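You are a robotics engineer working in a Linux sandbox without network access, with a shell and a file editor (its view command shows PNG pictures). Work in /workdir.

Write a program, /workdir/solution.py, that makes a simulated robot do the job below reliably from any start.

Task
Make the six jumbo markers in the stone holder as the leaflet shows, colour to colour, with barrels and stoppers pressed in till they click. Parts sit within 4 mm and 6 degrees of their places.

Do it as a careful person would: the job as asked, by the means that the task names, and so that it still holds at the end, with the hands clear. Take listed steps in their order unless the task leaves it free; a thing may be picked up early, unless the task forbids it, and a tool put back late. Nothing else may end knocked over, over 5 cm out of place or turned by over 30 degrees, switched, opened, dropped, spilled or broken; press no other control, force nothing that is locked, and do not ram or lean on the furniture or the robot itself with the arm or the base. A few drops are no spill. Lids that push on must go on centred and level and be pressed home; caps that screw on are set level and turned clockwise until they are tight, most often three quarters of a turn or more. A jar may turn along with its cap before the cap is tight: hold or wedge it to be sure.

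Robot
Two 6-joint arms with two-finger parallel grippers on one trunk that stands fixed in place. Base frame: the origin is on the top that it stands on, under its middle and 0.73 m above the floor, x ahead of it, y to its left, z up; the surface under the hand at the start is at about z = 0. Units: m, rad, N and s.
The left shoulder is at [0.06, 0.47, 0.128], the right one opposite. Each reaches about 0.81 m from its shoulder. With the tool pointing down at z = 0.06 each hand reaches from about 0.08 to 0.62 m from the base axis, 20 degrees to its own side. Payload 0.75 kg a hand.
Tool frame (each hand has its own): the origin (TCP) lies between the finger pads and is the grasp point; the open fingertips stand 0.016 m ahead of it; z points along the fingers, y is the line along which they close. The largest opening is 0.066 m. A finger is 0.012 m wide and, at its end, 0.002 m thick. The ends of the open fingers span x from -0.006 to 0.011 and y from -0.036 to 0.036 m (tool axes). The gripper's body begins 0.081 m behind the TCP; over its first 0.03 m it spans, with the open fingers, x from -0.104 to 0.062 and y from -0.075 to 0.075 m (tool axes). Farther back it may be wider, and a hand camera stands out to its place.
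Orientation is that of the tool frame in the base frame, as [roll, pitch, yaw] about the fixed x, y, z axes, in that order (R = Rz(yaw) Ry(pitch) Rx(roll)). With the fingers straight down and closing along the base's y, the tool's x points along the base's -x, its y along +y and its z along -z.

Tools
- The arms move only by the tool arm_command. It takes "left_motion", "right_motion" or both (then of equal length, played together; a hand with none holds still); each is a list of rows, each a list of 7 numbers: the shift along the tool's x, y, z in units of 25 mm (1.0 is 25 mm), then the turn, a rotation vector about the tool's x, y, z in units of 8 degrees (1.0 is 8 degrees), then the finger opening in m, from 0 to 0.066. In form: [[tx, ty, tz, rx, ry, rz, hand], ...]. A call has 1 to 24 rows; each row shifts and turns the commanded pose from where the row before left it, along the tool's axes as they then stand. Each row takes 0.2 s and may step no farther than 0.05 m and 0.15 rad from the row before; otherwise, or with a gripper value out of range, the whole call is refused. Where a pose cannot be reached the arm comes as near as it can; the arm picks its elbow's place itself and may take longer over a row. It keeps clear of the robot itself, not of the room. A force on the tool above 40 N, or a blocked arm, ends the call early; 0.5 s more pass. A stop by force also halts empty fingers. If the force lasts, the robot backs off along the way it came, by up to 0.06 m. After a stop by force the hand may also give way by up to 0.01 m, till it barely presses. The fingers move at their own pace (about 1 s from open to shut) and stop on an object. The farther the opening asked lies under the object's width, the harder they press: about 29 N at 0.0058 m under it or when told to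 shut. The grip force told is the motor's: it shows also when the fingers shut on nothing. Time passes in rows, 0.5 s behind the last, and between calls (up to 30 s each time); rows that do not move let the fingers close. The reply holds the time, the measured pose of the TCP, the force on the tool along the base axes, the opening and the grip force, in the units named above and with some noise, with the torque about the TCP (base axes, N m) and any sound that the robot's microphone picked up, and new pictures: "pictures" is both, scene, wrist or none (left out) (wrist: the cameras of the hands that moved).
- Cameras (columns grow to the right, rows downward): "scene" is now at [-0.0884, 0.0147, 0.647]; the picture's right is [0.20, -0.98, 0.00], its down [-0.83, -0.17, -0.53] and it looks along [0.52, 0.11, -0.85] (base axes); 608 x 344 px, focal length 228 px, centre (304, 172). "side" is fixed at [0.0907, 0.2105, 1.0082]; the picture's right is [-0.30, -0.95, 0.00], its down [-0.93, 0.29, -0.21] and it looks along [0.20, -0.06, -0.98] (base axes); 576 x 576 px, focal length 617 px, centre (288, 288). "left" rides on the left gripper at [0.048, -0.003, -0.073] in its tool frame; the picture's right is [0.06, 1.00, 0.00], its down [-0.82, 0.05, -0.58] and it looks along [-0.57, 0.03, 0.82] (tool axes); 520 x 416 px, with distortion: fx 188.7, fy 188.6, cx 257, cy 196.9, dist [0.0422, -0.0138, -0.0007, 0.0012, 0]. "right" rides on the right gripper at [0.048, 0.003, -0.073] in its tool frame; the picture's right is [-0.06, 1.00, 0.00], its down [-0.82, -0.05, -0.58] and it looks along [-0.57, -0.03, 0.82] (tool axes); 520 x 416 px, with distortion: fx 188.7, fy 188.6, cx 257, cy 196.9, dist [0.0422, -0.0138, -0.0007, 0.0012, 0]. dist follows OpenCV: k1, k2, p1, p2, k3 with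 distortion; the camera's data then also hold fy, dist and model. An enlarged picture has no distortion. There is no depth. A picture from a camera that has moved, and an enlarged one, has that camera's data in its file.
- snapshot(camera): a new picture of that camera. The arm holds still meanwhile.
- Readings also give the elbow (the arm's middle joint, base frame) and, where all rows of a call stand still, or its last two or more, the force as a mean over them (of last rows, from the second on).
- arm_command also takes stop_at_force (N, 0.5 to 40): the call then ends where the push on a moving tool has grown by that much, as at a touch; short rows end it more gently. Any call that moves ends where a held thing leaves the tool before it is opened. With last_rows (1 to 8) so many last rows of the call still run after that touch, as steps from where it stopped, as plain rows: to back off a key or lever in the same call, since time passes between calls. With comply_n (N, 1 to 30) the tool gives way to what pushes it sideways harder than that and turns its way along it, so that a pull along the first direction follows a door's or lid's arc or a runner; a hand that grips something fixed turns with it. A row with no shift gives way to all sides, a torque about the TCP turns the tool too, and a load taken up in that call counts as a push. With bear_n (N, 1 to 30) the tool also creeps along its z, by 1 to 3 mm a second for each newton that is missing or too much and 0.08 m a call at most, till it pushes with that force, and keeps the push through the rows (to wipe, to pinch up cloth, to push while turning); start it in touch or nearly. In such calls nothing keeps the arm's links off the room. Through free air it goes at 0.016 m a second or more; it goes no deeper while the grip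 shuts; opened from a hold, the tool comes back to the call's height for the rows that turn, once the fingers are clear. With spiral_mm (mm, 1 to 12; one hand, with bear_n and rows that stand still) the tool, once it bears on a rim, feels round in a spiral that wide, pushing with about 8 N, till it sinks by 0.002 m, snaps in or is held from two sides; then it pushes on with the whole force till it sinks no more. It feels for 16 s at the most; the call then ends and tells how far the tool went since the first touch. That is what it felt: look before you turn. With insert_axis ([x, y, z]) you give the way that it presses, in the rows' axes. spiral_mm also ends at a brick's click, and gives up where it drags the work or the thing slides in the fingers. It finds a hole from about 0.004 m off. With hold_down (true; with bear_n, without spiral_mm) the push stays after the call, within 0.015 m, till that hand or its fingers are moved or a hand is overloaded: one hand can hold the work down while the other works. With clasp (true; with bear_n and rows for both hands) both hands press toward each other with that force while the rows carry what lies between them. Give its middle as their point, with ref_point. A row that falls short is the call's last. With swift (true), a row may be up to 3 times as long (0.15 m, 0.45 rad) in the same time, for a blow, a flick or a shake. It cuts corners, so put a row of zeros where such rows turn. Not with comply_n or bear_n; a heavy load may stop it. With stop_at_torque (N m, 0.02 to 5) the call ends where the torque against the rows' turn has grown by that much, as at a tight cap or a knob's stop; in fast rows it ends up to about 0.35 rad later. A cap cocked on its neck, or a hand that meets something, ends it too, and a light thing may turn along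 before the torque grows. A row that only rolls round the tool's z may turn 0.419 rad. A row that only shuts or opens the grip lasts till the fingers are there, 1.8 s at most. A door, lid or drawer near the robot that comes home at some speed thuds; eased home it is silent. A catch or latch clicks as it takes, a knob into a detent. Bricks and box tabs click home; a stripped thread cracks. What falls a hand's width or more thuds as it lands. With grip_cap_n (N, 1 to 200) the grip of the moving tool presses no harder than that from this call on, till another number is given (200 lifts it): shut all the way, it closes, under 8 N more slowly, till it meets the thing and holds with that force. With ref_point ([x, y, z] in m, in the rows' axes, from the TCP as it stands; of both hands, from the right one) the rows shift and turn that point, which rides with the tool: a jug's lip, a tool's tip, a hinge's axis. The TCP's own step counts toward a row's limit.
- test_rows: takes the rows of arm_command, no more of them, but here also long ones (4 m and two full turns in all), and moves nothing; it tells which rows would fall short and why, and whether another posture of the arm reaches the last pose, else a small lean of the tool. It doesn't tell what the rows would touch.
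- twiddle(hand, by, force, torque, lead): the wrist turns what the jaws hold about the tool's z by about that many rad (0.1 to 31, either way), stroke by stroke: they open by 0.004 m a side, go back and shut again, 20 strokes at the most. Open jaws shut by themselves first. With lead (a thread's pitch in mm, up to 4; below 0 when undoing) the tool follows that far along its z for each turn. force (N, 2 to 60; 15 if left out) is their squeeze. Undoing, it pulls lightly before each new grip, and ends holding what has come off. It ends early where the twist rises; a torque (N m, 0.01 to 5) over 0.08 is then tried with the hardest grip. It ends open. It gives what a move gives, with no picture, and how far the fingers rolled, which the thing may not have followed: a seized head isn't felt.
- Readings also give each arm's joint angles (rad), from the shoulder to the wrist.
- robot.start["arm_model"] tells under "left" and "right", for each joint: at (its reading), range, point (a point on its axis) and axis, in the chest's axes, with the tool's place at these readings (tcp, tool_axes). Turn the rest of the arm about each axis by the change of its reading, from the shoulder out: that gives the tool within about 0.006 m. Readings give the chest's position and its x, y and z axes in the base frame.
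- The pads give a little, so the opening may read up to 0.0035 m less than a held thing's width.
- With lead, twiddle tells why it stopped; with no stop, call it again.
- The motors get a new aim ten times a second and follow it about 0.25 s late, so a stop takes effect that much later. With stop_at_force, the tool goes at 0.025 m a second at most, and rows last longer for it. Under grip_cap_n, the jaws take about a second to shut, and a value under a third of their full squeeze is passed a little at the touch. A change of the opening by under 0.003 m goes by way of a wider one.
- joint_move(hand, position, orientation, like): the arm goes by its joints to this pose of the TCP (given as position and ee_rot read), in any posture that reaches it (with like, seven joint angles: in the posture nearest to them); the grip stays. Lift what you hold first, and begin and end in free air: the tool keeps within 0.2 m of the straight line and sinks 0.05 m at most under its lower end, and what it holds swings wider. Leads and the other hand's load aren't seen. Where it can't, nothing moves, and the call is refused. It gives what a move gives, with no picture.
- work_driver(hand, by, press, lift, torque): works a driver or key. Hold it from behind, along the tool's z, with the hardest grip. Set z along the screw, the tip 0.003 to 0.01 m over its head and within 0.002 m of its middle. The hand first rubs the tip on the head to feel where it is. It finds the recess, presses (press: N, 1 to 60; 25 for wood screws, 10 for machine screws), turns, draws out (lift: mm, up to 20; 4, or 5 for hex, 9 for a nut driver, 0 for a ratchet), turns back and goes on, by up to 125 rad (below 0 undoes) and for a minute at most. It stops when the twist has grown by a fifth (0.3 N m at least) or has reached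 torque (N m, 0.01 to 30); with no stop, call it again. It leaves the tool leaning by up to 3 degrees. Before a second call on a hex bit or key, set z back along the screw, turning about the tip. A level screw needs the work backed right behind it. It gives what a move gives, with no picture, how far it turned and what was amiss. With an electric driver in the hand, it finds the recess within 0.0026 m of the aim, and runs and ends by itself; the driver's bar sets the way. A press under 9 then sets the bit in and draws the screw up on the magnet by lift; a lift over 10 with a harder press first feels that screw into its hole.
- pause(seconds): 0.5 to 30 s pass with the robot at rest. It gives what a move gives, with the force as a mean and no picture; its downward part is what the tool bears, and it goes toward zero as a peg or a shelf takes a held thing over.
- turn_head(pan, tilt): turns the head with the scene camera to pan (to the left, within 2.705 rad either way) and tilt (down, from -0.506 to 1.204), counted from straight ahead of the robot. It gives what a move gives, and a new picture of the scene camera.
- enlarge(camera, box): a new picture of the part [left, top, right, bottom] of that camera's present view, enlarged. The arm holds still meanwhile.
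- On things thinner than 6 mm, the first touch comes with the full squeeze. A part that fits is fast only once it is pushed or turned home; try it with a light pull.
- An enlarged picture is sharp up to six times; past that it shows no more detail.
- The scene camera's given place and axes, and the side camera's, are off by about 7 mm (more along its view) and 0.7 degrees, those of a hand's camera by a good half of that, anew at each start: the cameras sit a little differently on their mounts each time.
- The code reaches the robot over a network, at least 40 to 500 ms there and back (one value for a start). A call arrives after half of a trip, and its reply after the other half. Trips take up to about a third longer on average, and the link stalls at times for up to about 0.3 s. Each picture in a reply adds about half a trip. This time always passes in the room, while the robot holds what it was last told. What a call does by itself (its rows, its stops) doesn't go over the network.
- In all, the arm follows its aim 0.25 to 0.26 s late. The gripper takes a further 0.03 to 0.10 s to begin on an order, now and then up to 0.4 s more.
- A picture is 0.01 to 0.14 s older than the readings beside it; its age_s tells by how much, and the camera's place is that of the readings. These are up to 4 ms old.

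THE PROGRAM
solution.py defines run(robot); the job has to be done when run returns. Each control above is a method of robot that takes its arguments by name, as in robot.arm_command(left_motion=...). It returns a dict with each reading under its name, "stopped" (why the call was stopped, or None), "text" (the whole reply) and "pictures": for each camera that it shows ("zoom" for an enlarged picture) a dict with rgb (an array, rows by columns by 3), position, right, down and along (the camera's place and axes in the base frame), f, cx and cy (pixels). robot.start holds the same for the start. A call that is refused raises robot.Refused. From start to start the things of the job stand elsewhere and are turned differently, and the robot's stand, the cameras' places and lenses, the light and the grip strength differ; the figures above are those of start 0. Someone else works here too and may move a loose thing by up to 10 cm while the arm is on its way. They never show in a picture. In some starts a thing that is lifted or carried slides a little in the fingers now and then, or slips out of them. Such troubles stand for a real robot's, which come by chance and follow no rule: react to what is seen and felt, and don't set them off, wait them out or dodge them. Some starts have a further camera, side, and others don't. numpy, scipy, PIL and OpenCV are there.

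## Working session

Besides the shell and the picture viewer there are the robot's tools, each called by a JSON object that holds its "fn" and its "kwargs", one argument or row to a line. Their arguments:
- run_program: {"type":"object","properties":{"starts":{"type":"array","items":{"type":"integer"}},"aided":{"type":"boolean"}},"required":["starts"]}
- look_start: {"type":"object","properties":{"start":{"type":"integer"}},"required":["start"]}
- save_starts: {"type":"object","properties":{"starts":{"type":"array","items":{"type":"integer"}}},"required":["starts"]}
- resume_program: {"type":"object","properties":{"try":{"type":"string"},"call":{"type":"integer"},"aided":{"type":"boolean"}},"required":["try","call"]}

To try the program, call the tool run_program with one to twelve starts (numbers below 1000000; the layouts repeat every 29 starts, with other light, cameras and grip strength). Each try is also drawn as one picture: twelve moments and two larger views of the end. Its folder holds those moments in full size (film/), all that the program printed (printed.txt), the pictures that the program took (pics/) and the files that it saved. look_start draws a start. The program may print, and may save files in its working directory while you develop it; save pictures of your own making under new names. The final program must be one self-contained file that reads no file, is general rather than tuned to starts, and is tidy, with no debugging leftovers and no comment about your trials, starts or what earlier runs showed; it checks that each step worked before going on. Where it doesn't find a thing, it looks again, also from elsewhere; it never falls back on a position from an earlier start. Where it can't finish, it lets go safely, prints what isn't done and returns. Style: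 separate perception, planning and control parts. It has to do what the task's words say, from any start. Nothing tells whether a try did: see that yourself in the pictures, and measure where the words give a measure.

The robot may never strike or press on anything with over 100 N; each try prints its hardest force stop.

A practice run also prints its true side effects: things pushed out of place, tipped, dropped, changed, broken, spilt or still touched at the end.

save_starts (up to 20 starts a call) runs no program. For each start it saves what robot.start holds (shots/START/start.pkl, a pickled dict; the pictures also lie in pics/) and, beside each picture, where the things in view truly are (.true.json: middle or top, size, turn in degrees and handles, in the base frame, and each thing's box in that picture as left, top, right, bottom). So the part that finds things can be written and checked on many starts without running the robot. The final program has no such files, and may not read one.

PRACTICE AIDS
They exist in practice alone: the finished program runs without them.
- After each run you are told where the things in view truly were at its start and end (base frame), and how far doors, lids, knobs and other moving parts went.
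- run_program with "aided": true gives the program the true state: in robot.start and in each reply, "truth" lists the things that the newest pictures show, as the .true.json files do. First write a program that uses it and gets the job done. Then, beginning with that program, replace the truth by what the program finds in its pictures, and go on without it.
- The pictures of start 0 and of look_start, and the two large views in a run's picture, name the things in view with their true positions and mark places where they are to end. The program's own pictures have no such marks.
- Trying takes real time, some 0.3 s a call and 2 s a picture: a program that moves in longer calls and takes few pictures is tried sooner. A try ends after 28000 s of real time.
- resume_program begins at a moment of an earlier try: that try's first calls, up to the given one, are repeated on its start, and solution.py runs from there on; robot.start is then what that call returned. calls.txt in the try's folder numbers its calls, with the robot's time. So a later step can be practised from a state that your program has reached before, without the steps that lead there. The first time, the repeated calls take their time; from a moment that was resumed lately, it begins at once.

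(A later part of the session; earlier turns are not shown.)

```bash
cd /workdir; cat src/c_vision.py
```

```text
# ======================================================================================
# Perception: fitting outlines to pictures
# ======================================================================================

# Lowest hue, highest hue and least saturation of each paint.
PAINTS = np.array([(-12, 16, 0.70), (17, 32, 0.77), (37, 62, 0.70),
                   (80, 145, 0.48), (210, 243, 0.48), (255, 320, 0.50)], np.float32)
TIP = 0.016  # how far the fingertips stand ahead of the grip's origin


def soft(x, width):
    return np.clip(x / width + 0.5, 0.0, 1.0)


def hue_match(hue, kinds):
    low, high = PAINTS[kinds, 0], PAINTS[kinds, 1]
    return soft((high - low) / 2 - np.abs((hue - (low + high) / 2 + 180) % 360 - 180), 3)


class View:
    """An undistorted picture, its camera as stated, and where it shows each paint and where it is dark."""

    def __init__(self, picture):
        self.rgb = picture["rgb"].astype(np.float32)
        self.height, self.width = self.rgb.shape[:2]
        self.f = picture["f"]
        self.centre = np.array([picture["cx"], picture["cy"]]) - 0.5
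        axes = np.column_stack([picture["right"], picture["down"], picture["along"]])
        self.stated = Pose(picture["position"], Rotation.from_matrix(axes).as_matrix())
        self.smooth = cv2.GaussianBlur(self.rgb, (0, 0), 0.7) / 255
        hue, self.saturation, self.value = cv2.split(cv2.cvtColor(self.smooth, cv2.COLOR_RGB2HSV))
        layers = [hue_match(hue, colour) * soft(self.saturation - PAINTS[colour, 2], 0.08)
                  * soft(self.value - 0.055, 0.03) for colour in range(6)]
        layers.append(soft(0.55 - self.value / np.median(self.value), 0.2))
        self.paints = np.array([cv2.blur(layer.astype(np.float32), (3, 3)) for layer in layers])
        self.masked = np.zeros(self.rgb.shape[:2], np.uint8)  # pixels that the fingers cover

    def pixels(self, camera, points):
        local = (points - camera.p) @ camera.R
        return local[..., :2] / np.maximum(local[..., 2:], 1e-3) * self.f + self.centre

    def inside(self, pixels, margin=3):
        return ((pixels > margin) & (pixels < np.array([self.width, self.height]) - 1 - margin)).all(-1)

    def lookup(self, image, pixels, layer=None):
        column = np.clip(np.rint(pixels[..., 0]), 0, self.width - 1).astype(int)
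        row = np.clip(np.rint(pixels[..., 1]), 0, self.height - 1).astype(int)
        return image[row, column] if layer is None else image[layer, row, column]

    def shows(self, camera, points):
        pixels = self.pixels(camera, points)
        ahead = (points - camera.p) @ camera.axis > 0.02
        return ahead & self.inside(pixels) & (self.lookup(self.masked, pixels) == 0)


class Outline:
    """Points on expected edges, with tangents, outward directions, kinds and owners."""

    def __init__(self, strokes=()):
        strokes = [s for s in strokes if len(s[0])]
        self.points, self.tangents, self.outward = (
            np.vstack([s[i] for s in strokes]) if strokes else np.zeros((0, 3)) for i in range(3))
        counts = [len(s[0]) for s in strokes]
        self.kinds = np.repeat([s[3] for s in strokes], counts).astype(int)
        self.owners = np.repeat(np.array([s[4] for s in strokes], object), counts)

    def __len__(self):
        return len(self.points)

    def __getitem__(self, which):
        chosen = Outline()
        for name, values in vars(self).items():
            setattr(chosen, name, values[which])
        return chosen


def arc(centre, e1, e2, radius, start, end, count):
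    angles = (start + (np.arange(count) + 0.5) / max(count, 1) * (end - start))[:, None]
    radial = np.cos(angles) * e1 + np.sin(angles) * e2
    return centre + radius * radial, np.cos(angles) * e2 - np.sin(angles) * e1, radial


def segment(a, b, outward, count):
    steps = ((np.arange(count) + 0.5) / max(count, 1))[:, None]
    return a + steps * (b - a), np.tile(unit(b - a), (count, 1)), np.tile(outward, (count, 1))


def part_strokes(part, pose, eye, f):
    """The silhouette of a part seen from eye, and the rim of its bore."""
    axis, toward = pose.axis, eye - pose.p
    eye_height = toward @ axis
    eye_radius = max(norm(toward - eye_height * axis), 1e-6)
    e1 = unit(toward - eye_height * axis)
    e2 = np.cross(axis, e1)
    density = min(f / norm(toward) / 3.0, 900.0)
    strokes = []
    for piece in part.shape.pieces:
        kind = part.colour if piece.look == OWN else piece.look
        corners = piece.corners
        limits = [np.pi if eye_height > corners[0][1] else 0.0]  # each face shows up to this angle
        for (r0, z0), (r1, z1) in zip(corners, corners[1:]):
            slope = (r1 - r0) / (z0 - z1)
            limit = np.arccos(np.clip((r0 - slope * (eye_height - z0)) / eye_radius, -1, 1))
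            limits.append(limit)
            if 0.2 < limit < np.pi - 0.2:
                seen = (z0 - z1) * eye_radius / norm(toward - axis * (z0 + z1) / 2)
                for side in (1, -1):
                    radial = np.cos(limit) * e1 + side * np.sin(limit) * e2
                    strokes.append((*segment(pose.p + r0 * radial + z0 * axis, pose.p + r1 * radial + z1 * axis,
                                             radial, int(min(seen * density, 45))), kind, part))
        limits.append(np.pi if eye_height < corners[-1][1] else 0.0)
        for i, (radius, height) in enumerate(corners):
            if (i == 0 and not piece.ends[0]) or (i == len(corners) - 1 and not piece.ends[1]):
                continue
            count = int(round(abs(limits[i] - limits[i + 1]) * max(radius * density, 3.0)))
            for side in (1, -1):
                strokes.append((*arc(pose.p + height * axis, e1, side * e2, radius,
                                     limits[i], limits[i + 1], count), kind, part))
    if part.shape.bore and eye_height > 0.25 * eye_radius:
        count = max(12, int(2 * np.pi * part.shape.bore * density))
        strokes.append((*arc(pose.p, e1, e2, part.shape.bore, 0, 2 * np.pi, count), DARK, part))
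    return strokes


def block_strokes(block, free_holes, eye):
    """The far edges of the grey holder, or the empty holes of a wooden rack."""
    pose = block.pose
    if block.hole_radius:
        return [(*arc(block.hole(i), pose.R[:, 0], pose.R[:, 1], block.hole_radius, 0, 2 * np.pi, 16), DARK, block)
                for i in free_holes]
    corners = pose(np.array([(-1, -1, 2), (1, -1, 2), (1, 1, 2), (-1, 1, 2)]) * block.size / 2)
    strokes = []
    for a, b in zip(corners, np.roll(corners, -1, 0)):
        outward = unit(np.cross(b - a, UP))
        if (eye - a) @ outward < 0:
            strokes.append((*segment(a, b, outward, int(norm(b - a) / 0.005)), PALE, block))
    return strokes


def finger_strokes(opening):
    """The edges of both fingertips in the grip's frame."""
    strokes = []
    for side in (-1, 1):
        near, far, back, outer, outer_back = (
            np.array([x, side * (opening / 2 + y), TIP + z]) for x, y, z in (
                (0.0048, 0.0, 0.0), (-0.0048, 0.0, 0.0), (-0.0130, 0.0022, -0.02),
                (0.0048, 0.0015, 0.0), (0.0085, 0.0108, -0.02)))
        inward = np.array([0.0, -side, 0.0])
        strokes += [(*segment(near, far, inward, 12), DARK, None), (*segment(far, back, inward, 20), DARK, None),
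                    (*segment(outer, outer_back, UP - inward, 24), DARK, None)]
    return strokes


def mask_fingers(view, mount, opening):
    """Mark the pixels that the fingers cover; mount is the camera's pose in the grip's frame."""
    for side in (-1, 1):
        corners = np.array([(x, side * (opening / 2 + y), TIP + z) for x, y, z in (
            (0.006, -0.001, 0.001), (-0.006, -0.001, 0.001), (0.006, 0.003, 0.001), (-0.03, 0.003, -0.06),
            (0.017, 0.032, -0.055), (0.017, 0.09, -0.055), (-0.03, 0.09, -0.06))])
        cv2.fillConvexPoly(view.masked, cv2.convexHull(view.pixels(mount, corners).astype(np.int32)), 1)


def hidden(points, eye, solids, blocks=(), swell=0.0):
    """Which points lie behind or within the blocks or the (shape, pose) solids, swollen by so much."""
    covered = np.zeros(len(points), bool)
    for shape, pose in solids:
        start = (eye - pose.p) @ pose.R
        rays = (points - eye) @ pose.R
        for piece in shape.pieces:
            radius = max(r for r, _ in piece.corners) - 0.0004 + swell
            top, bottom = piece.corners[0][1] - 0.0015 + swell, piece.corners[-1][1] + 0.001 - swell
            a = np.maximum((rays[:, :2] ** 2).sum(1), 1e-12)
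            b = rays[:, :2] @ start[:2]
            root = np.sqrt(np.maximum(b * b - a * (start[:2] @ start[:2] - radius ** 2), 0.0))
            levels = (np.array([[top], [bottom]]) - start[2]) / (rays[:, 2] + 1e-12)
            enter = np.maximum((-b - root) / a, levels.min(0))
            leave = np.minimum((-b + root) / a, levels.max(0))
            covered |= (enter < leave) & (enter < 1.0) & (leave > 0.0)
    for block in blocks:
        half = np.array(block.size) / 2
        start = (eye - block.pose.p) @ block.pose.R - UP * half[2]
        rays = (points - eye) @ block.pose.R + 1e-12
        faces = np.array([(half - 0.0005 - start) / rays, (0.0005 - half - start) / rays])
        enter, leave = faces.min(0).max(1), faces.max(0).min(1)
        covered |= (enter < leave) & (enter < 1.0) & (leave > 0.0)
    return covered


def sample(image, pixels):
    pixels = pixels.astype(np.float32)
    return cv2.remap(image, pixels[..., 0], pixels[..., 1], cv2.INTER_LINEAR, borderMode=cv2.BORDER_REPLICATE)


def find_edges(view, camera, outline, reach):
    """Search across each outline point for its edge: the pixel found, the normal and whether it was found."""
    expected = view.pixels(camera, outline.points)
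    along = view.pixels(camera, outline.points + 1e-4 * outline.tangents) - expected
    normals = np.c_[-along[:, 1], along[:, 0]] / (norm(along, axis=1, keepdims=True) + 1e-12)
    outward = view.pixels(camera, outline.points + 1e-4 * outline.outward) - expected
    normals *= np.where((normals * outward).sum(1, keepdims=True) < 0, -1.0, 1.0)
    offsets = np.arange(-reach - 4, reach + 4.01, 0.5)
    rungs = expected[:, None] + offsets[None, :, None] * normals[:, None]
    colours = sample(view.rgb, rungs)
    hue, saturation, value = cv2.split(cv2.cvtColor(sample(view.smooth, rungs), cv2.COLOR_RGB2HSV))
    kinds = outline.kinds[:, None]
    tint = hue_match(hue, np.minimum(kinds, 5)) * saturation * soft(value - 0.045, 0.03)
    likeness = np.select([kinds == DARK, kinds == PALE], [-np.log(value + 0.05), -saturation], tint)

    middle = np.arange(8, len(offsets) - 8)
    before, after = colours[:, middle - 2], colours[:, middle + 2]
    contrast = norm(after - before, axis=2) / (norm(after + before, axis=2) / 2 + 20)
    fitting = (likeness[:, middle - 5] - likeness[:, middle + 5]) / 0.35
    score = np.minimum(fitting, 1) * (fitting > 0.4) * contrast * np.exp(-0.5 * (offsets[middle] / reach) ** 2)
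    best = middle[score.argmax(1)]

    rows, window = np.arange(len(best))[:, None], best[:, None] + np.arange(-4, 5)
    profile = colours[rows, window]
    slopes = np.einsum("ijk,ik->ij", np.diff(profile, axis=1), profile[:, -1] - profile[:, 0])
    slopes = np.maximum(slopes - 0.15 * slopes.max(1, keepdims=True), 0)
    shift = offsets[best] + slopes @ (np.arange(-4, 4) + 0.5) * 0.5 / (slopes.sum(1) + 1e-9)
    found = expected + shift[:, None] * normals
    return found, normals, (score.max(1) > 0.04) & view.inside(found)


@dataclass
class Fit:
    """A camera pose that lays an outline on a picture's edges."""
    camera: Pose
    outline: Outline
    matched: np.ndarray      # per outline point: its edge was found where the pose puts it

    def count(self, owner=None):
        return int(self.matched.sum() if owner is None else self.matched[self.outline.owners == owner].sum())

    def share(self, owner=None):
        expected = len(self.outline) if owner is None else (self.outline.owners == owner).sum()
        return self.count(owner) / max(expected, 1)

    def merit(self):
        return 2 * self.count() - len(self.outline)


def fit_camera(view, camera, outline_from, slack, pivot=None, prior=None, reaches=(8, 5, 3, 2, 2)):
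    """Move the camera until outline_from(camera) lies on the picture's edges.

    slack is how far (m, then rad about the pivot) the result is expected to lie from the prior pose.
    """
    prior = prior or camera
    pivot = camera.p if pivot is None else pivot
    stiffness = 1.0 / np.repeat(slack, 6 // len(slack)) ** 2
    for reach in reaches:
        outline = outline_from(camera)
        if len(outline) < 8:
            return Fit(camera, outline, np.zeros(len(outline), bool))
        found, normals, valid = find_edges(view, camera, outline, reach)
        for _ in range(4):
            misses = ((found - view.pixels(camera, outline.points)) * normals).sum(1)
            local = (outline.points - camera.p) @ camera.R
            gradient = np.c_[normals, -(normals * local[:, :2]).sum(1) / local[:, 2]] * view.f / local[:, 2:]
            gradient = gradient @ camera.R.T
            jacobian = -np.c_[gradient, np.cross(outline.points - pivot, gradient)]
            weights = valid / (1 + (misses / (0.2 * reach)) ** 2) / 0.6 ** 2
            back = prior @ camera.inverse()
            pull = np.r_[back(pivot) - pivot, rotvec_of(back.R)]
            normal = jacobian.T @ (jacobian * weights[:, None]) + np.diag(stiffness)
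            step = np.linalg.solve(normal, jacobian.T @ (weights * misses) + stiffness * pull)
            camera = camera.turned(turn(step[3:]), pivot).shifted(step[:3])
    return Fit(camera, outline, valid & (np.abs(misses) < 1.0))


def best_shift(view, camera, outline, shifts, depth=0.003):
    """Of these shifts of an outline, the one that leaves most paint inside and least outside; and its score."""
    outline = outline[outline.kinds < DARK]
    outline = outline[::max(1, len(outline) // 100)]
    if not len(outline):
        return np.zeros(3), 0.0
    score = -0.2 * norm(shifts, axis=1)
    for sign in (1, -1):
        pixels = view.pixels(camera, (outline.points - sign * depth * outline.outward)[None] + shifts[:, None])
        score += sign * (view.lookup(view.paints, pixels, outline.kinds[None]) * view.inside(pixels)).mean(1)
    return shifts[score.argmax()], score.max()


def visible(view, camera, world, points, but=None, also_hiding=()):
    """Which of these points the picture shows, with all that is known to stand in the way."""
    solids = [(part.shape, part.pose) for part in world.located() if part is not but] + list(also_hiding)
    return view.shows(camera, points) & ~hidden(points, camera.p, solids, world.blocks())


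def world_outline(view, camera, world, things, also_hiding=()):
    """The visible outline of these parts and blocks."""
    strokes = []
    for thing in things:
        if isinstance(thing, Block):
            strokes += block_strokes(thing, world.free_holes(thing), camera.p)
        elif view.inside(view.pixels(camera, thing.pose.p), -250):
            strokes += part_strokes(thing, thing.pose, camera.p, view.f)
    outline = Outline(strokes)
    return outline[visible(view, camera, world, outline.points, None, also_hiding)]


def part_outline(view, camera, part, pose):
    """A part's outline as far as it lies in the picture and the part itself does not hide it."""
    outline = Outline(part_strokes(part, pose, camera.p, view.f))
    return outline[view.inside(view.pixels(camera, outline.points))
                   & ~hidden(outline.points, camera.p, [(part.shape, pose)])]


def fit_mount(view, stated, opening):
    """The camera's pose in the grip's frame, from the fingertips in its picture."""
    outline = Outline(finger_strokes(opening))
    shifts = lattice((0.016, 0.001), (0.012, 0.001), (0.018, 0.002))
    light = np.log(view.value + 0.03)
    few = outline[::3]
    outside, inside = (view.lookup(light, view.pixels(stated, (few.points + d * few.outward)[None] - shifts[:, None]))
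                       for d in (0.001, -0.001))
    start = stated.shifted(shifts[np.argmax(np.clip(outside - inside, -1, 0.7).sum(1))])
    return fit_camera(view, start, lambda camera: outline[view.shows(camera, outline.points)],
                      (0.02, 0.002), reaches=(6, 4, 3, 2))


def fit_part(view, camera, part, pose, slack, shown, reaches=(8, 5, 3, 2, 2)):
    """Fit one part's pose, starting from pose, to those of its outline's points that shown() lets through."""
    def outline_from(moved):
        outline = part_outline(view, moved, part, pose)
        return outline[shown((camera @ moved.inverse())(outline.points))]

    fit = fit_camera(view, camera, outline_from, slack, pose(-part.shape.pinch * UP), reaches=reaches)
    moved = camera @ fit.camera.inverse() @ pose
    return Pose(moved.p, attitude(moved.axis)), fit
```

```bash
cd /workdir; cat src/d_survey.py src/f_arm.py
```

```text
# ======================================================================================
# Perception: finding things anywhere in a picture
# ======================================================================================

WORK_AREA = np.array([(0.0, 0.35, 0.0), (0.0, -0.35, 0.0), (0.56, -0.42, 0.0), (0.56, 0.4, 0.0),
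                      (0.45, 0.56, 0.14), (0.12, 0.56, 0.14)])
CELL = 0.0035
TABLE = np.stack(np.meshgrid(np.arange(-0.02, 0.66, CELL), np.arange(-0.55, 0.62, CELL), 0.0, indexing="ij"), -1)[:, :, 0]
HOLE = Shape("hole", 0.0, 0.0074, (Piece(((0.0074, 0.0), (0.0074, -0.0001)), DARK),))


def overview(robot):
    """A sharp picture of the work area, put together from four enlargements."""
    wide = View(robot.turn_head(pan=0.1, tilt=1.0)["pictures"]["scene"])
    corners, frame = wide.pixels(wide.stated, WORK_AREA), np.array([wide.width, wide.height])
    size = frame * min(0.5, (np.ptp(corners, axis=0) / frame).max() / 2)
    origin = np.clip((corners.min(0) + corners.max(0)) / 2 - size, 0, frame - 2 * size)
    tiles = [[robot.enlarge(camera="scene", box=np.r_[origin + size * (i, j), origin + size * (i + 1, j + 1)].tolist())
              ["pictures"]["zoom"] for i in range(2)] for j in range(2)]
    return View(dict(tiles[0][0], rgb=np.vstack([np.hstack([tile["rgb"] for tile in row]) for row in tiles])))


class Survey:
    """Brings the world up to date with one picture, taken from a known camera pose."""

    def __init__(self, world, view, camera):
        self.world, self.view, self.camera = world, view, camera

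    def at_height(self, point, height):
        """The point on the same line of sight at another height."""
        eye = self.camera.p
        return eye + (point - eye) * (height - eye[2]) / (point[2] - eye[2])

    def likeness(self, shape, top, spots):
        """For each paint and spot: how well a part standing there, with its top at that height, fits the picture."""
        outline = Outline(part_strokes(Part(shape, 0), Pose(), np.array([0.4, 0.0, 0.6]), 800.0))
        outline = outline[(outline.points[:, 2] > -0.05) & (outline.kinds == (DARK if shape is HOLE else 0))]
        outline = outline[::max(1, len(outline) // 16)]
        toward = unit((self.camera.p - spots) * LEVEL)
        across = np.cross(UP, toward)
        score = 0.0
        for sign in (1, -1):
            for x, y, z in outline.points - sign * 0.0025 * outline.outward:
                pixels = self.view.pixels(self.camera, spots * LEVEL + x * toward + y * across + (top + z) * UP)
                score += sign * self.view.lookup(self.view.paints, pixels, slice(None)) * self.view.inside(pixels)
        return score / len(outline)

    # ---------------------------------------------------------------- holder and racks

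    def search_block(self, block, maps):
        """The pose in which a block's holes collect the most from these maps, one over the table for each hole."""
        nearness = 0.0 if not block.pose else -10.0 * (norm(TABLE - block.pose.p, axis=-1) > 0.16)
        best = -np.inf, None
        for yaw in np.radians(np.arange(0, 360, 2.5)):
            steps = np.rint(block.holes @ turn(yaw * UP)[:2, :2].T / CELL).astype(int)
            total = nearness + sum(np.roll(layer, -step, (0, 1)) for layer, step in zip(maps, steps))
            if total.max() > best[0]:
                best = total.max(), on_table(*TABLE.reshape(-1, 3)[total.argmax(), :2], yaw)
        return best[1]

    def fit_block(self, block, pose):
        """Set a block down near this pose where its outline fits best; return the share of it that fits."""
        block.pose = pose
        things = self.world.with_parts(block)
        middle = pose.p + UP * np.mean([block.size[2]] + [part.local.p[2] for part in things[1:]])
        fit = fit_camera(self.view, self.camera, lambda camera: world_outline(self.view, camera, self.world, things),
                         (0.01, 0.01, 0.01, 0.01, 0.01, 0.05), middle, reaches=(6, 4, 3, 2))
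        moved = self.camera @ fit.camera.inverse()
        block.pose = on_table(*self.at_height(moved(middle), middle[2])[:2], (moved @ pose).yaw)
        return fit.share() if fit.count() > 40 else 0.0

    def find_holder(self):
        holder, before = self.world.holder, self.world.holder.pose
        for colour in range(6):
            self.world.parts[CAP, colour].stand_in(holder, colour, FITTED_TOP[CAP])
        if before and self.fit_block(holder, before) > 0.65:
            return True
        maps = self.likeness(CAP, FITTED_TOP[CAP], TABLE)[:6]
        for part in self.world.with_parts(holder)[1:]:
            if part.fitted and part.shape is not CAP:
                maps[part.colour] += self.likeness(part.shape, FITTED_TOP[part.shape], TABLE)[part.colour]
        found = self.fit_block(holder, self.search_block(holder, maps)) > 0.4
        holder.pose = holder.pose if found else before
        return found

    def fill_rack(self, shape, parts, pose):
        """See which of these parts stand in which holes of their rack if it has this pose, and fit it."""
        rack = self.world.racks[shape]
        spots = pose(np.c_[rack.holes, np.zeros(len(rack.holes))]) + lattice((0.004, 0.002), (0.004, 0.002), (0, 1))[:, None]
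        likeness = self.likeness(shape, RACKED_TOP[shape], spots).max(1)[[part.colour for part in parts]]
        for part in parts:
            part.put(None)
        for row, hole in zip(*linear_sum_assignment(-likeness)):
            if likeness[row, hole] > 0.4:
                parts[row].stand_in(rack, hole, RACKED_TOP[shape])
        return self.fit_block(rack, pose)

    def find_rack(self, shape):
        rack = self.world.racks[shape]
        parts = [part for part in self.world.parts.values() if part.shape is shape and not part.fitted
                 and (part.block is rack or not part.local)]
        before = rack.pose
        if before and self.fill_rack(shape, parts, before) > 0.65:
            return True
        layer = 0.7 * self.likeness(HOLE, rack.size[2], TABLE)[DARK]
        if parts:
            layer = np.maximum(layer, self.likeness(shape, RACKED_TOP[shape], TABLE)[[p.colour for p in parts]].max(0))
        found = self.fill_rack(shape, parts, self.search_block(rack, [layer] * len(rack.holes))) > 0.4
        if not found:
            rack.pose = before
            for part in parts:
                part.put(None)
        return found

    # ---------------------------------------------------------------- loose parts

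    def seeds(self, part, near, radius):
        """Spots of the table or of a block's top where the part's paint shows and nothing known explains it."""
        cells = TABLE + part.shape.radius * UP
        pixels = self.view.pixels(self.camera, cells)
        paint = self.view.lookup(self.view.paints, pixels, part.colour) * self.view.shows(self.camera, cells)
        painted = paint > 0.2
        others = [(other.shape, other.pose) for other in self.world.located()
                  if other.colour == part.colour and other is not part]
        paint[painted] *= ~hidden(cells[painted], self.camera.p, others, swell=0.004)
        blobs = cv2.blur(paint, (3, 3)) - cv2.blur(paint, (13, 13))
        blobs[(norm((TABLE - near) * LEVEL, axis=-1) > radius) | self.world.behind_leaflet(TABLE)] = 0
        for _ in range(4):
            if blobs.max() < 0.3:
                break
            point = cells.reshape(-1, 3)[blobs.argmax()]
            blobs[norm(cells - point, axis=-1) < 0.025] = 0
            yield point * LEVEL
            for block in self.world.blocks():
                above = self.at_height(point, point[2] + block.size[2])
                if (abs(block.pose.inverse()(above)[:2]) < np.array(block.size[:2]) / 2).all():
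                    yield above - point[2] * UP

    def guesses(self, part, spot):
        """The few ways of standing or lying near a spot that suit the part's paint best."""
        shape, scored = part.shape, []
        for axis in (*level_directions(24), *([UP, -UP] if shape is STOPPER else [])):
            pose = resting(shape, spot, axis)
            shifts = lattice((0.01, 0.002), (0.01, 0.002), (shape.length / 2, 0.002)) @ pose.R.T
            outline = part_outline(self.view, self.camera, part, pose)
            shift, score = best_shift(self.view, self.camera, outline, shifts[abs(shifts[:, 2]) < 0.001], 0.0015)
            scored.append((score + (axis[2] > 0.5), pose.shifted(shift)))
        return [pose for _, pose in sorted(scored, key=lambda entry: -entry[0])[:5]]

    def try_pose(self, part, pose):
        """Fit a loose part from this pose on, at the same height: the fit's merit and the pose."""
        view, camera = self.view, self.camera
        fitted, fit = fit_part(view, camera, part, pose, (0.004, 0.004, 0.004, 0.02, 0.02, 0.2),
                               lambda points: visible(view, camera, self.world, points, part), (4, 3, 2, 2))
        seen = len(fit.outline) / max(len(part_outline(view, camera, part, fitted)), 1)
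        usual = 0.12 * np.round(pose.axis[2])  # a standing stopper's outline can pass for a lying one's
        middle = fitted(part.shape.tip / 2)
        note("   loose", part.name, pose.p * 1000, pose.axis, fit.count(), round(fit.share(), 2), round(seen, 2))
        return ((fit.share() * min(1.0, 0.4 + seen) + usual) * (fit.count() >= 12),
                fitted.shifted(self.at_height(middle, pose(part.shape.tip / 2)[2]) - middle))

    def find_loose(self, part, near=(0.0, 0.0, 0.0), radius=np.inf):
        """The pose of a part that stands or lies about, or None."""
        tries = [self.try_pose(part, pose) for spot in self.seeds(part, near, radius) for pose in self.guesses(part, spot)]
        merit, pose = max(tries, key=lambda entry: entry[0], default=(0.0, None))
        note("  found", part.name, round(merit, 2), sorted([round(t[0], 2) for t in tries])[::-1][:8])
        return pose if merit > 0.6 else None

    # ---------------------------------------------------------------- surroundings

    def find_leaflet(self):
        """The ends of the foot of the leaflet, a large white sheet that stands behind the work."""
        pixels = self.view.pixels(self.camera, TABLE)
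        saturation, value = (self.view.lookup(image, pixels) for image in (self.view.saturation, self.view.value))
        shown = self.view.inside(pixels)
        white = shown & (saturation < 0.6 * np.median(saturation[shown])) & (value > 0.85 * np.median(value[shown]))
        holder = abs(self.world.holder.pose.inverse()(TABLE))[..., :2] < np.array(self.world.holder.size[:2]) / 2 + 0.03
        white &= ~holder.all(-1) & (TABLE[..., 0] > 0.25) & (abs(TABLE[..., 1]) < 0.5)
        white = cv2.morphologyEx(white.astype(np.uint8), cv2.MORPH_CLOSE, np.ones((3, 3)))
        _, labels, stats, _ = cv2.connectedComponentsWithStats(cv2.morphologyEx(white, cv2.MORPH_OPEN, np.ones((5, 5))))
        if len(stats) < 2 or stats[1:, cv2.CC_STAT_AREA].max() * CELL ** 2 < 0.01:
            return None
        sheet = labels == 1 + stats[1:, cv2.CC_STAT_AREA].argmax()
        rim = cv2.convexHull(TABLE[sheet][:, :2].astype(np.float32))[:, 0].astype(float)
        sides = np.roll(rim, -1, 0) - rim
        foot = unit(sides[np.argmax(-sides[:, 1])])
        back = np.array([-foot[1], foot[0]])
        low = rim[rim @ back < (rim @ back).min() + 0.03] @ foot
        return np.array([np.r_[(rim @ back).min() * back + end * foot, 0.0] for end in (low.min(), low.max())])

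    def find_bare_spots(self):
        """Spots in front of the robot round which the picture shows nothing but the table's own colour."""
        pixels = self.view.pixels(self.camera, TABLE)
        colour = self.view.lookup(self.view.smooth, pixels)
        tint = colour / (colour.sum(-1, keepdims=True) + 1e-3)
        shown = self.view.inside(pixels)
        plain = shown & (norm(tint - np.median(tint[shown], axis=0), axis=-1) < 0.06)
        bare = cv2.erode(plain.astype(np.uint8), np.ones((21, 21)))
        return TABLE[::7, ::7][bare[::7, ::7] > 0]


# ======================================================================================
# Control: one arm
# ======================================================================================

FULLY_OPEN = 0.066
TOUCH_LIMIT = 14.0  # N: more than the joints' friction explains


def line(a, b, stride):
    """Poses from a (left out) to b, no farther apart than one row may step."""
    rotation = rotvec_of(b.R @ a.R.T)
    count = int(max(1, np.ceil(norm(b.p - a.p) / stride), np.ceil(norm(rotation) / 0.14)))
    return [Pose(a.p + share * (b.p - a.p), turn(share * rotation) @ a.R) for share in np.arange(1, count + 1) / count]


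class Arm:
    """Moves one arm and keeps its readings."""

    def __init__(self, robot, side):
        self.robot, self.side = robot, side
        chest = Pose(robot.start["chest position"], np.transpose(robot.start["chest axes"]))
        self.linkage = Linkage(chest(np.array(robot.start["arm_model"][side]["point"][1])))
        self.read(robot.start)
        self.aim = self.tool             # where the rows have left the commanded pose
        self.asked_opening = FULLY_OPEN

    def read(self, reply):
        self.tool = Pose(reply[f"{self.side}_position"],
                         Rotation.from_euler("xyz", reply[f"{self.side}_ee_rot"]).as_matrix())
        self.force = np.array(reply[f"{self.side}_ft_force"])
        self.opening = reply[f"{self.side}_grip_width"]
        self.clicked = "snap" in reply["text"]

    @property
    def grip(self):
        return self.linkage.grip(self.tool)

    @property
    def lag(self):
        """How far the tool stands above its commanded pose."""
        return self.tool.p[2] - self.aim.p[2]

    def command(self, *aims):
        """Lead the commanded pose through these tool poses."""
        rows = []
        for aim in aims:
            for pose in line(self.aim, aim, 0.045):
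                step = self.aim.inverse() @ pose
                rows.append(np.r_[step.p / 0.025, rotvec_of(step.R) / np.radians(8), self.asked_opening].tolist())
                self.aim = pose
        for first in range(0, len(rows), 24):
            reply = self.robot.arm_command(**{f"{self.side}_motion": rows[first:first + 24]})
            self.read(reply)
            trace(self, rows, reply)
            if reply["stopped"] or "out of reach" in reply["text"]:
                self.aim = self.tool
                raise Trouble(f"the {self.side} arm stopped: {reply['stopped'] or 'out of reach'}")

    def shift(self, by):
        self.command(self.aim.shifted(by))

    def set_opening(self, opening):
        self.asked_opening = float(opening)
        self.command(self.aim)

    def follow(self, legs):
        """Go along a route, coming to rest after each leg so that no corner is cut."""
        for leg in legs:
            tools = self.linkage.tool(leg)
            if norm(tools.p - self.aim.p, axis=1).max() > 0.003 or leg is legs[1]:
                self.command(*(tools[i] for i in range(len(tools.p))))

    def lower(self, point, goal, tolerance):
        """Bring a point of the grip's frame down onto goal, steering sideways on the way.

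        The joints' friction keeps the path straight only while they turn one way, so a miss is
        mended by rising and coming down again.
        """
        for attempt in range(4):
            for _ in range(16):
                miss = goal - self.grip(point)
                sideways, height = miss * LEVEL, -miss[2]
                if height < 0.0012:
                    break
                gain = 0.5 if norm(sideways) < 0.001 else 0.9
                self.shift(gain * sideways - np.clip(0.55 * height, 0.002, 0.02) * UP)
                if self.force[2] > TOUCH_LIMIT:
                    raise Trouble(f"the {self.side} hand met something on its way down")
            if norm(sideways) < tolerance * (1 + 0.25 * attempt) or attempt == 3:
                return
            self.shift(0.024 * UP + 0.5 * sideways)
```

```bash
cd /workdir; cat src/e_plan.py
```

```text
# ======================================================================================
# Planning: the arm, the grasp and the way
# ======================================================================================

UPPER_ARM, FOREARM, WRIST_TO_TCP = 0.306, 0.300, 0.200
REACH = 0.590               # of the wrist from the shoulder, a little short of the stretched arm
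WRIST_PITCH = (0.32, 2.08)  # clear of the straight wrist and of the joint's stop
WRIST_ROLL = 2.6
PINCH = np.array([0.0, 0.0, TIP - 0.004])  # where the pads meet a part's axis, in the grip's frame
LENS = np.array([0.046, 0.0, -0.074])
HOVER = 0.035               # the gap at which a hand first looks at what it is to take or enter
SPINS = turn(np.radians(np.arange(0, 360, 10))[:, None] * UP)
SLANTS = np.radians([-140, -125, -110, -90, -70, -55, -30, -15, 0, 10, 18, 26, 34, 42, 49, 55, 61, 75, 90, 110, 125, 140])
BEST_SLANT = {BARREL: 0.35, CORE: 0.55, STOPPER: 0.5}


class Linkage:
    """An arm's geometry, and how its grip truly lies from where the readings put the TCP.

    A posture is the arm's heading, the slopes of upper arm and forearm and the wrist's roll, pitch and roll.
    """

    def __init__(self, shoulder):
        self.shoulder = shoulder
        self.offset = np.zeros(3)
        self.grip_in_tool = Pose((0.0029, 0.0, 0.0008))

    def grip(self, tool):
        return (tool @ self.grip_in_tool).shifted(self.offset)

    def tool(self, grip):
        return grip.shifted(-self.offset) @ self.grip_in_tool.inverse()

    def correct(self, tool, grip):
        """Take in that the grip was seen at this pose while the readings gave that tool pose."""
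        self.grip_in_tool = Pose(self.grip_in_tool.p, tool.R.T @ grip.R)
        self.offset = grip.p - tool(self.grip_in_tool.p)

    @staticmethod
    def forearm_frames(heading, slope):
        return Rotation.from_euler("ZY", np.c_[heading, np.pi / 2 - slope])

    def postures(self, grips):
        """The nearest postures within the arm's limits, and the strain in each (infinite where it falls short)."""
        tools = self.tool(grips)
        x, y, height = (tools.p - WRIST_TO_TCP * tools.axis - self.shoulder).T
        wanted = norm([x, y, height], axis=0)
        span = np.clip(wanted, 0.16, REACH)
        slope, heading = np.arcsin(np.clip(height / span, -1, 1)), np.arctan2(y, x)
        upper = slope + np.arccos((UPPER_ARM ** 2 + span ** 2 - FOREARM ** 2) / (2 * UPPER_ARM * span))
        fore = slope - np.arccos((FOREARM ** 2 + span ** 2 - UPPER_ARM ** 2) / (2 * FOREARM * span))
        wrist = self.forearm_frames(heading, fore).as_matrix().swapaxes(1, 2) @ tools.R
        roll, spin = np.arctan2(wrist[:, 1, 2], wrist[:, 0, 2]), np.arctan2(wrist[:, 2, 1], -wrist[:, 2, 0])
        pitch = np.arccos(np.clip(wrist[:, 2, 2], -1, 1))
        allowed = np.clip(pitch, *WRIST_PITCH)
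        strain = (1.5 * excess(span, 0.49, REACH) + excess(pitch, 0.7, WRIST_PITCH[0]) + excess(pitch, 1.85, WRIST_PITCH[1])
                  + excess(np.hypot(x, y), 0.14, 0.07) + 0.2 * roll ** 2 + 0.1 * spin ** 2)
        short = (span != wanted) | (pitch != allowed) | (abs(roll) > 2.0) | (abs(spin) > WRIST_ROLL) | (abs(heading) > 2.0)
        return np.c_[heading, upper, fore, roll, allowed, spin], np.where(short, np.inf, strain)

    def frames(self, postures):
        """The grip's pose, the elbow and the wrist in each posture."""
        heading, upper, fore = postures.T[:3]
        forearm = self.forearm_frames(heading, fore)
        elbow = self.shoulder + UPPER_ARM * self.forearm_frames(heading, upper).apply(UP)
        wrist = elbow + FOREARM * forearm.apply(UP)
        R = (forearm * Rotation.from_euler("ZYZ", postures[:, 3:])).as_matrix()
        return self.grip(Pose(wrist + WRIST_TO_TCP * R[..., 2], R)), elbow, wrist


def excess(value, harmless, limit):
    """A cost that grows from 0 at a harmless value to 1 at the limit."""
    return np.maximum((value - harmless) / (limit - harmless), 0.0) ** 2


def gripper_hull(opening):
    """Points on the gripper in the grip's frame, each with the room that it needs as a fourth column."""
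    points = []
    for back in (0.0, 0.006, 0.012, 0.02, 0.028, 0.038, 0.048, 0.06, 0.075):
        grown = min(back, 0.06)
        half, thickness = 0.005 + 0.38 * grown, 0.002 + 0.43 * grown
        points += [(x, side * (opening / 2 + y), TIP - back, 0.0015 + 0.08 * back) for side in (-1, 1)
                   for x in np.linspace(-half, half, 3) for y in (0.0, thickness)]
    for box in (((-0.021, 0.021), (-0.075, 0.075), (-0.098, -0.073)),    # the fingers' rail
                ((0.038, 0.061), (-0.012, 0.012), (-0.095, -0.072)),     # the hand's camera
                ((-0.107, -0.06), (-0.025, 0.025), (-0.115, -0.092)),    # the bracket opposite
                ((-0.125, -0.04), (-0.025, 0.025), (-0.14, -0.12))):
        xs, ys, zs = (np.linspace(low, high, 1 + int(np.ceil((high - low) / 0.025))) for low, high in box)
        points += [(x, y, z, 0.009) for x in xs for y in ys for z in zs]
    return np.array(points + [(0.0, 0.0, z, 0.048) for z in (-0.14, -0.17, -0.2)])


def part_hull(shape, pose):
    heights = np.arange(0.005, shape.length, 0.008)
    return np.c_[pose(-heights[:, None] * UP), np.full(len(heights), shape.radius)]


class Obstacles:
    """All that an arm must keep clear of, as boxes with their upright edges rounded."""

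    def __init__(self, world, linkages, but=()):
        self.solids = []
        for part in world.located():
            if part not in but:
                radius, length = part.shape.radius, part.shape.length
                self.add(part.pose @ Pose(-length / 2 * UP), (radius, radius, length / 2), radius)
        for block in world.blocks():
            self.add(block.pose @ Pose(block.size[2] / 2 * UP), np.array(block.size) / 2, 0.0)
        self.add(Pose(), (0.045, 0.045, 0.7), 0.045)  # the head's pole and its foot
        self.add(Pose(), (0.07, 0.07, 0.03), 0.07)
        for linkage in linkages:
            self.add(Pose(linkage.shoulder * LEVEL), (0.075, 0.075, 0.16), 0.075)
            self.add(Pose(linkage.shoulder * LEVEL), (0.105, 0.105, 0.02), 0.105)
        if world.leaflet is not None:
            left, right = world.leaflet
            back = unit(np.cross(left - right, UP))
            sheet = Pose((left + right) / 2, attitude(np.cos(0.4) * UP + np.sin(0.4) * back))
            self.add(sheet @ Pose((0.1, 0.0, 0.1)), (0.1, norm(left - right) / 2 + 0.01, 0.2), 0.0)

    def add(self, pose, half, rounding):
        self.solids.append((pose, np.array(half) - rounding * LEVEL, rounding))

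    def distance(self, points, most=0.1):
        """How far each point is from the nearest solid, up to most."""
        flat = points.reshape(-1, 3)
        nearest = np.full(len(flat), most)
        x, y, z = (np.ascontiguousarray(c) for c in flat.T)
        for pose, half, rounding in self.solids:
            low, high = (pose.p + sign * (abs(pose.R) @ half + rounding + most) for sign in (-1, 1))
            near = np.flatnonzero((x > low[0]) & (x < high[0]) & (y > low[1]) & (y < high[1]) & (z < high[2]))
            a, b, c = (abs((flat[near] - pose.p) @ pose.R) - half).T
            side = np.hypot(np.maximum(a, 0), np.maximum(b, 0)) + np.minimum(np.maximum(a, b), 0) - rounding
            gap = np.hypot(np.maximum(side, 0), np.maximum(c, 0)) + np.minimum(np.maximum(side, c), 0)
            nearest[near] = np.minimum(nearest[near], gap)
        return nearest.reshape(points.shape[:-1])

    def clearance(self, linkage, postures, hull):
        """The least room to spare round the hand and the forearm in each posture."""
        grips, elbow, wrist = linkage.frames(postures)
        hand = hull[:, :3] @ grips.R.swapaxes(1, 2) + grips.p[:, None]
        forearm = wrist[:, None] + np.linspace(0.1, 1, 7)[:, None] * (elbow - wrist)[:, None]
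        return np.minimum((np.minimum(self.distance(hand, 0.08), hand[..., 2] + 0.004) - hull[:, 3]).min(1),
                          self.distance(forearm).min(1) - 0.055)


def working_opening(shape):
    return 2 * shape.radius + 0.015


def holds(shape):
    """The part's pose in the grip's frame for each slant of the fingers to its axis."""
    R = turn((np.pi + SLANTS)[:, None] * [0.0, 1.0, 0.0])
    return Pose(PINCH + shape.pinch * R[..., 2], R)


@dataclass
class Move:
    """A plan to take a part with one arm and set it into a seat."""
    cost: float
    side: str
    grip: Pose
    seat: Seat


class Planner:
    def __init__(self, world, linkages):
        self.world, self.linkages = world, linkages

    def obstacles(self, *but):
        return Obstacles(self.world, self.linkages.values(), but)

    def best_grips(self, side, part, pose, in_hand, rise, host=None):
        """For each way of holding a part at this pose: the cost of the best grip pose, and that pose.

        The hand has to be able to come straight down from rise above, and to see the part on the way.
        """
        linkage, obstacles, count = self.linkages[side], self.obstacles(part, host), len(in_hand.p)
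        spun = Pose(np.tile(pose.p, (len(SPINS), 1)), attitude(pose.axis) @ SPINS)
        ways, spins = np.divmod(np.arange(count * len(SPINS)), len(SPINS))
        grips = spun[spins] @ in_hand[ways].inverse()
        cost = np.where((grips.axis[:, 2] < -0.42) & (abs(grips.R[:, 2, 1]) < 0.1), 0.0, np.inf)
        hull = gripper_hull(working_opening(part.shape))
        for lift, weight in ((0.0, 1.0), (rise, 0.3), (rise / 2, 0.0)):
            live = np.flatnonzero(np.isfinite(cost))
            if not len(live):
                break
            postures, strain = linkage.postures(grips[live].shifted(lift * UP))
            fine = np.isfinite(strain)
            room = np.full(len(live), -1.0)
            if fine.any():
                room[fine] = obstacles.clearance(linkage, postures[fine], hull)
            cost[live] += np.where(room < 0, np.inf, weight * np.where(fine, strain, 0) + 1.5 * excess(room, 0.01, 0.0))
        live = np.flatnonzero(np.isfinite(cost))
        watched = host.pose.p - 0.008 * UP if host else pose(-part.shape.pinch * UP)
        sight = watched + np.linspace(0.1, 0.8, 12)[:, None, None] * (grips[live](LENS) + rise / 2 * UP - watched)
        cost[live] += 2.0 * (obstacles.distance(sight, 0.01).min(0) < 0.003)
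        best = cost.reshape(count, -1).argmin(1) + np.arange(count) * len(SPINS)
        return cost[best], grips[best]

    def seat_costs(self, side, part, seat):
        cost, _ = self.best_grips(side, part, seat.pose, holds(part.shape), seat.depth + HOVER, seat.host)
        if seat.depth:  # the hand's camera has to see the tip and the hole
            cost = cost + np.where(SLANTS < 0.1, np.inf, ((SLANTS - BEST_SLANT[part.shape]) / 0.4) ** 2)
        return cost

    def interim_seats(self, part):
        """Places to set a part down on the way: free holes of its rack and bare spots of the table."""
        spots = self.world.bare_spots
        spots = spots[self.obstacles(part).distance(spots, 0.2) > 0.045 + part.shape.length / 2]
        spots = spots[np.argsort(norm(spots - (0.25, 0.0, 0.0), axis=1))]
        chosen = []
        for spot in spots:
            if len(chosen) < 8 and all(norm(spot - other) > 0.07 for other in chosen):
                chosen.append(spot)
        upright = [Seat(resting(STOPPER, spot, UP)) for spot in chosen if part.shape is STOPPER]
        lying = [Seat(resting(part.shape, spot, axis)) for spot in chosen for axis in level_directions(8)]
        return self.world.rack_seats(part) + upright, lying

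    def plan(self, part, penalties):
        """The best move that brings a part into its marker, or to where the next move can.

        penalties adds a cost to each arm's use.
        """
        sides, final = list(self.linkages), self.world.final_seat(part)
        rise = part.shape.pinch + HOVER
        taking = {side: self.best_grips(side, part, part.pose, holds(part.shape), rise) for side in sides}
        fitting = {side: self.seat_costs(side, part, final) for side in sides}

        def move_to(seat, setting, further):
            total = np.array([taking[side][0] + setting[side] + penalties[side] for side in sides])
            arm, way = np.unravel_index(total.argmin(), total.shape)
            return Move(total.min() + further, sides[arm], taking[sides[arm]][1][way], seat)

        best = move_to(final, fitting, 0.0)
        for seats in self.interim_seats(part):
            if best.cost < 7.0:
                break
            for seat in seats:
                setting = {side: self.seat_costs(side, part, seat) for side in sides}
                further = min((setting[side] + fitting[side]).min() for side in sides) + 3.0
                best = min(best, move_to(seat, setting, further), key=lambda move: move.cost)
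        if not np.isfinite(best.cost):
            raise Trouble(f"no way to move the {part.name}")
        return best

    def route(self, side, start, goal, hull):
        """The grip's poses along the lowest clear way from start to goal, in three legs: up, across and down."""
        linkage, obstacles, best = self.linkages[side], self.obstacles(), None
        for extra in np.arange(0.0, 0.2, 0.025):
            height = max(start.p[2], goal.p[2]) + extra
            up, down = (linkage.postures(end.shifted(np.linspace(
                0.0, height - end.p[2], 2 + int((height - end.p[2]) / 0.03))[:, None] * UP))[0] for end in (start, goal))
            legs = [up[1:], np.linspace(up[-1], down[-1], 3 + int(abs(up[-1] - down[-1]).max() / 0.07)), down[::-1]]
            postures = np.vstack(legs)
            places = linkage.frames(postures)[0].p
            aside = np.minimum(*(norm((places - end.p) * LEVEL, axis=1) for end in (start, goal)))
            spare = obstacles.clearance(linkage, postures, hull) - np.minimum(aside, 0.025)
            spare = spare[aside > 0.002].min(initial=0.0)
            if best is None or spare > best[0] + 0.002:
                best = spare, legs
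            if spare >= 0.0:
                break
        return [linkage.frames(leg)[0] for leg in best[1]]
```

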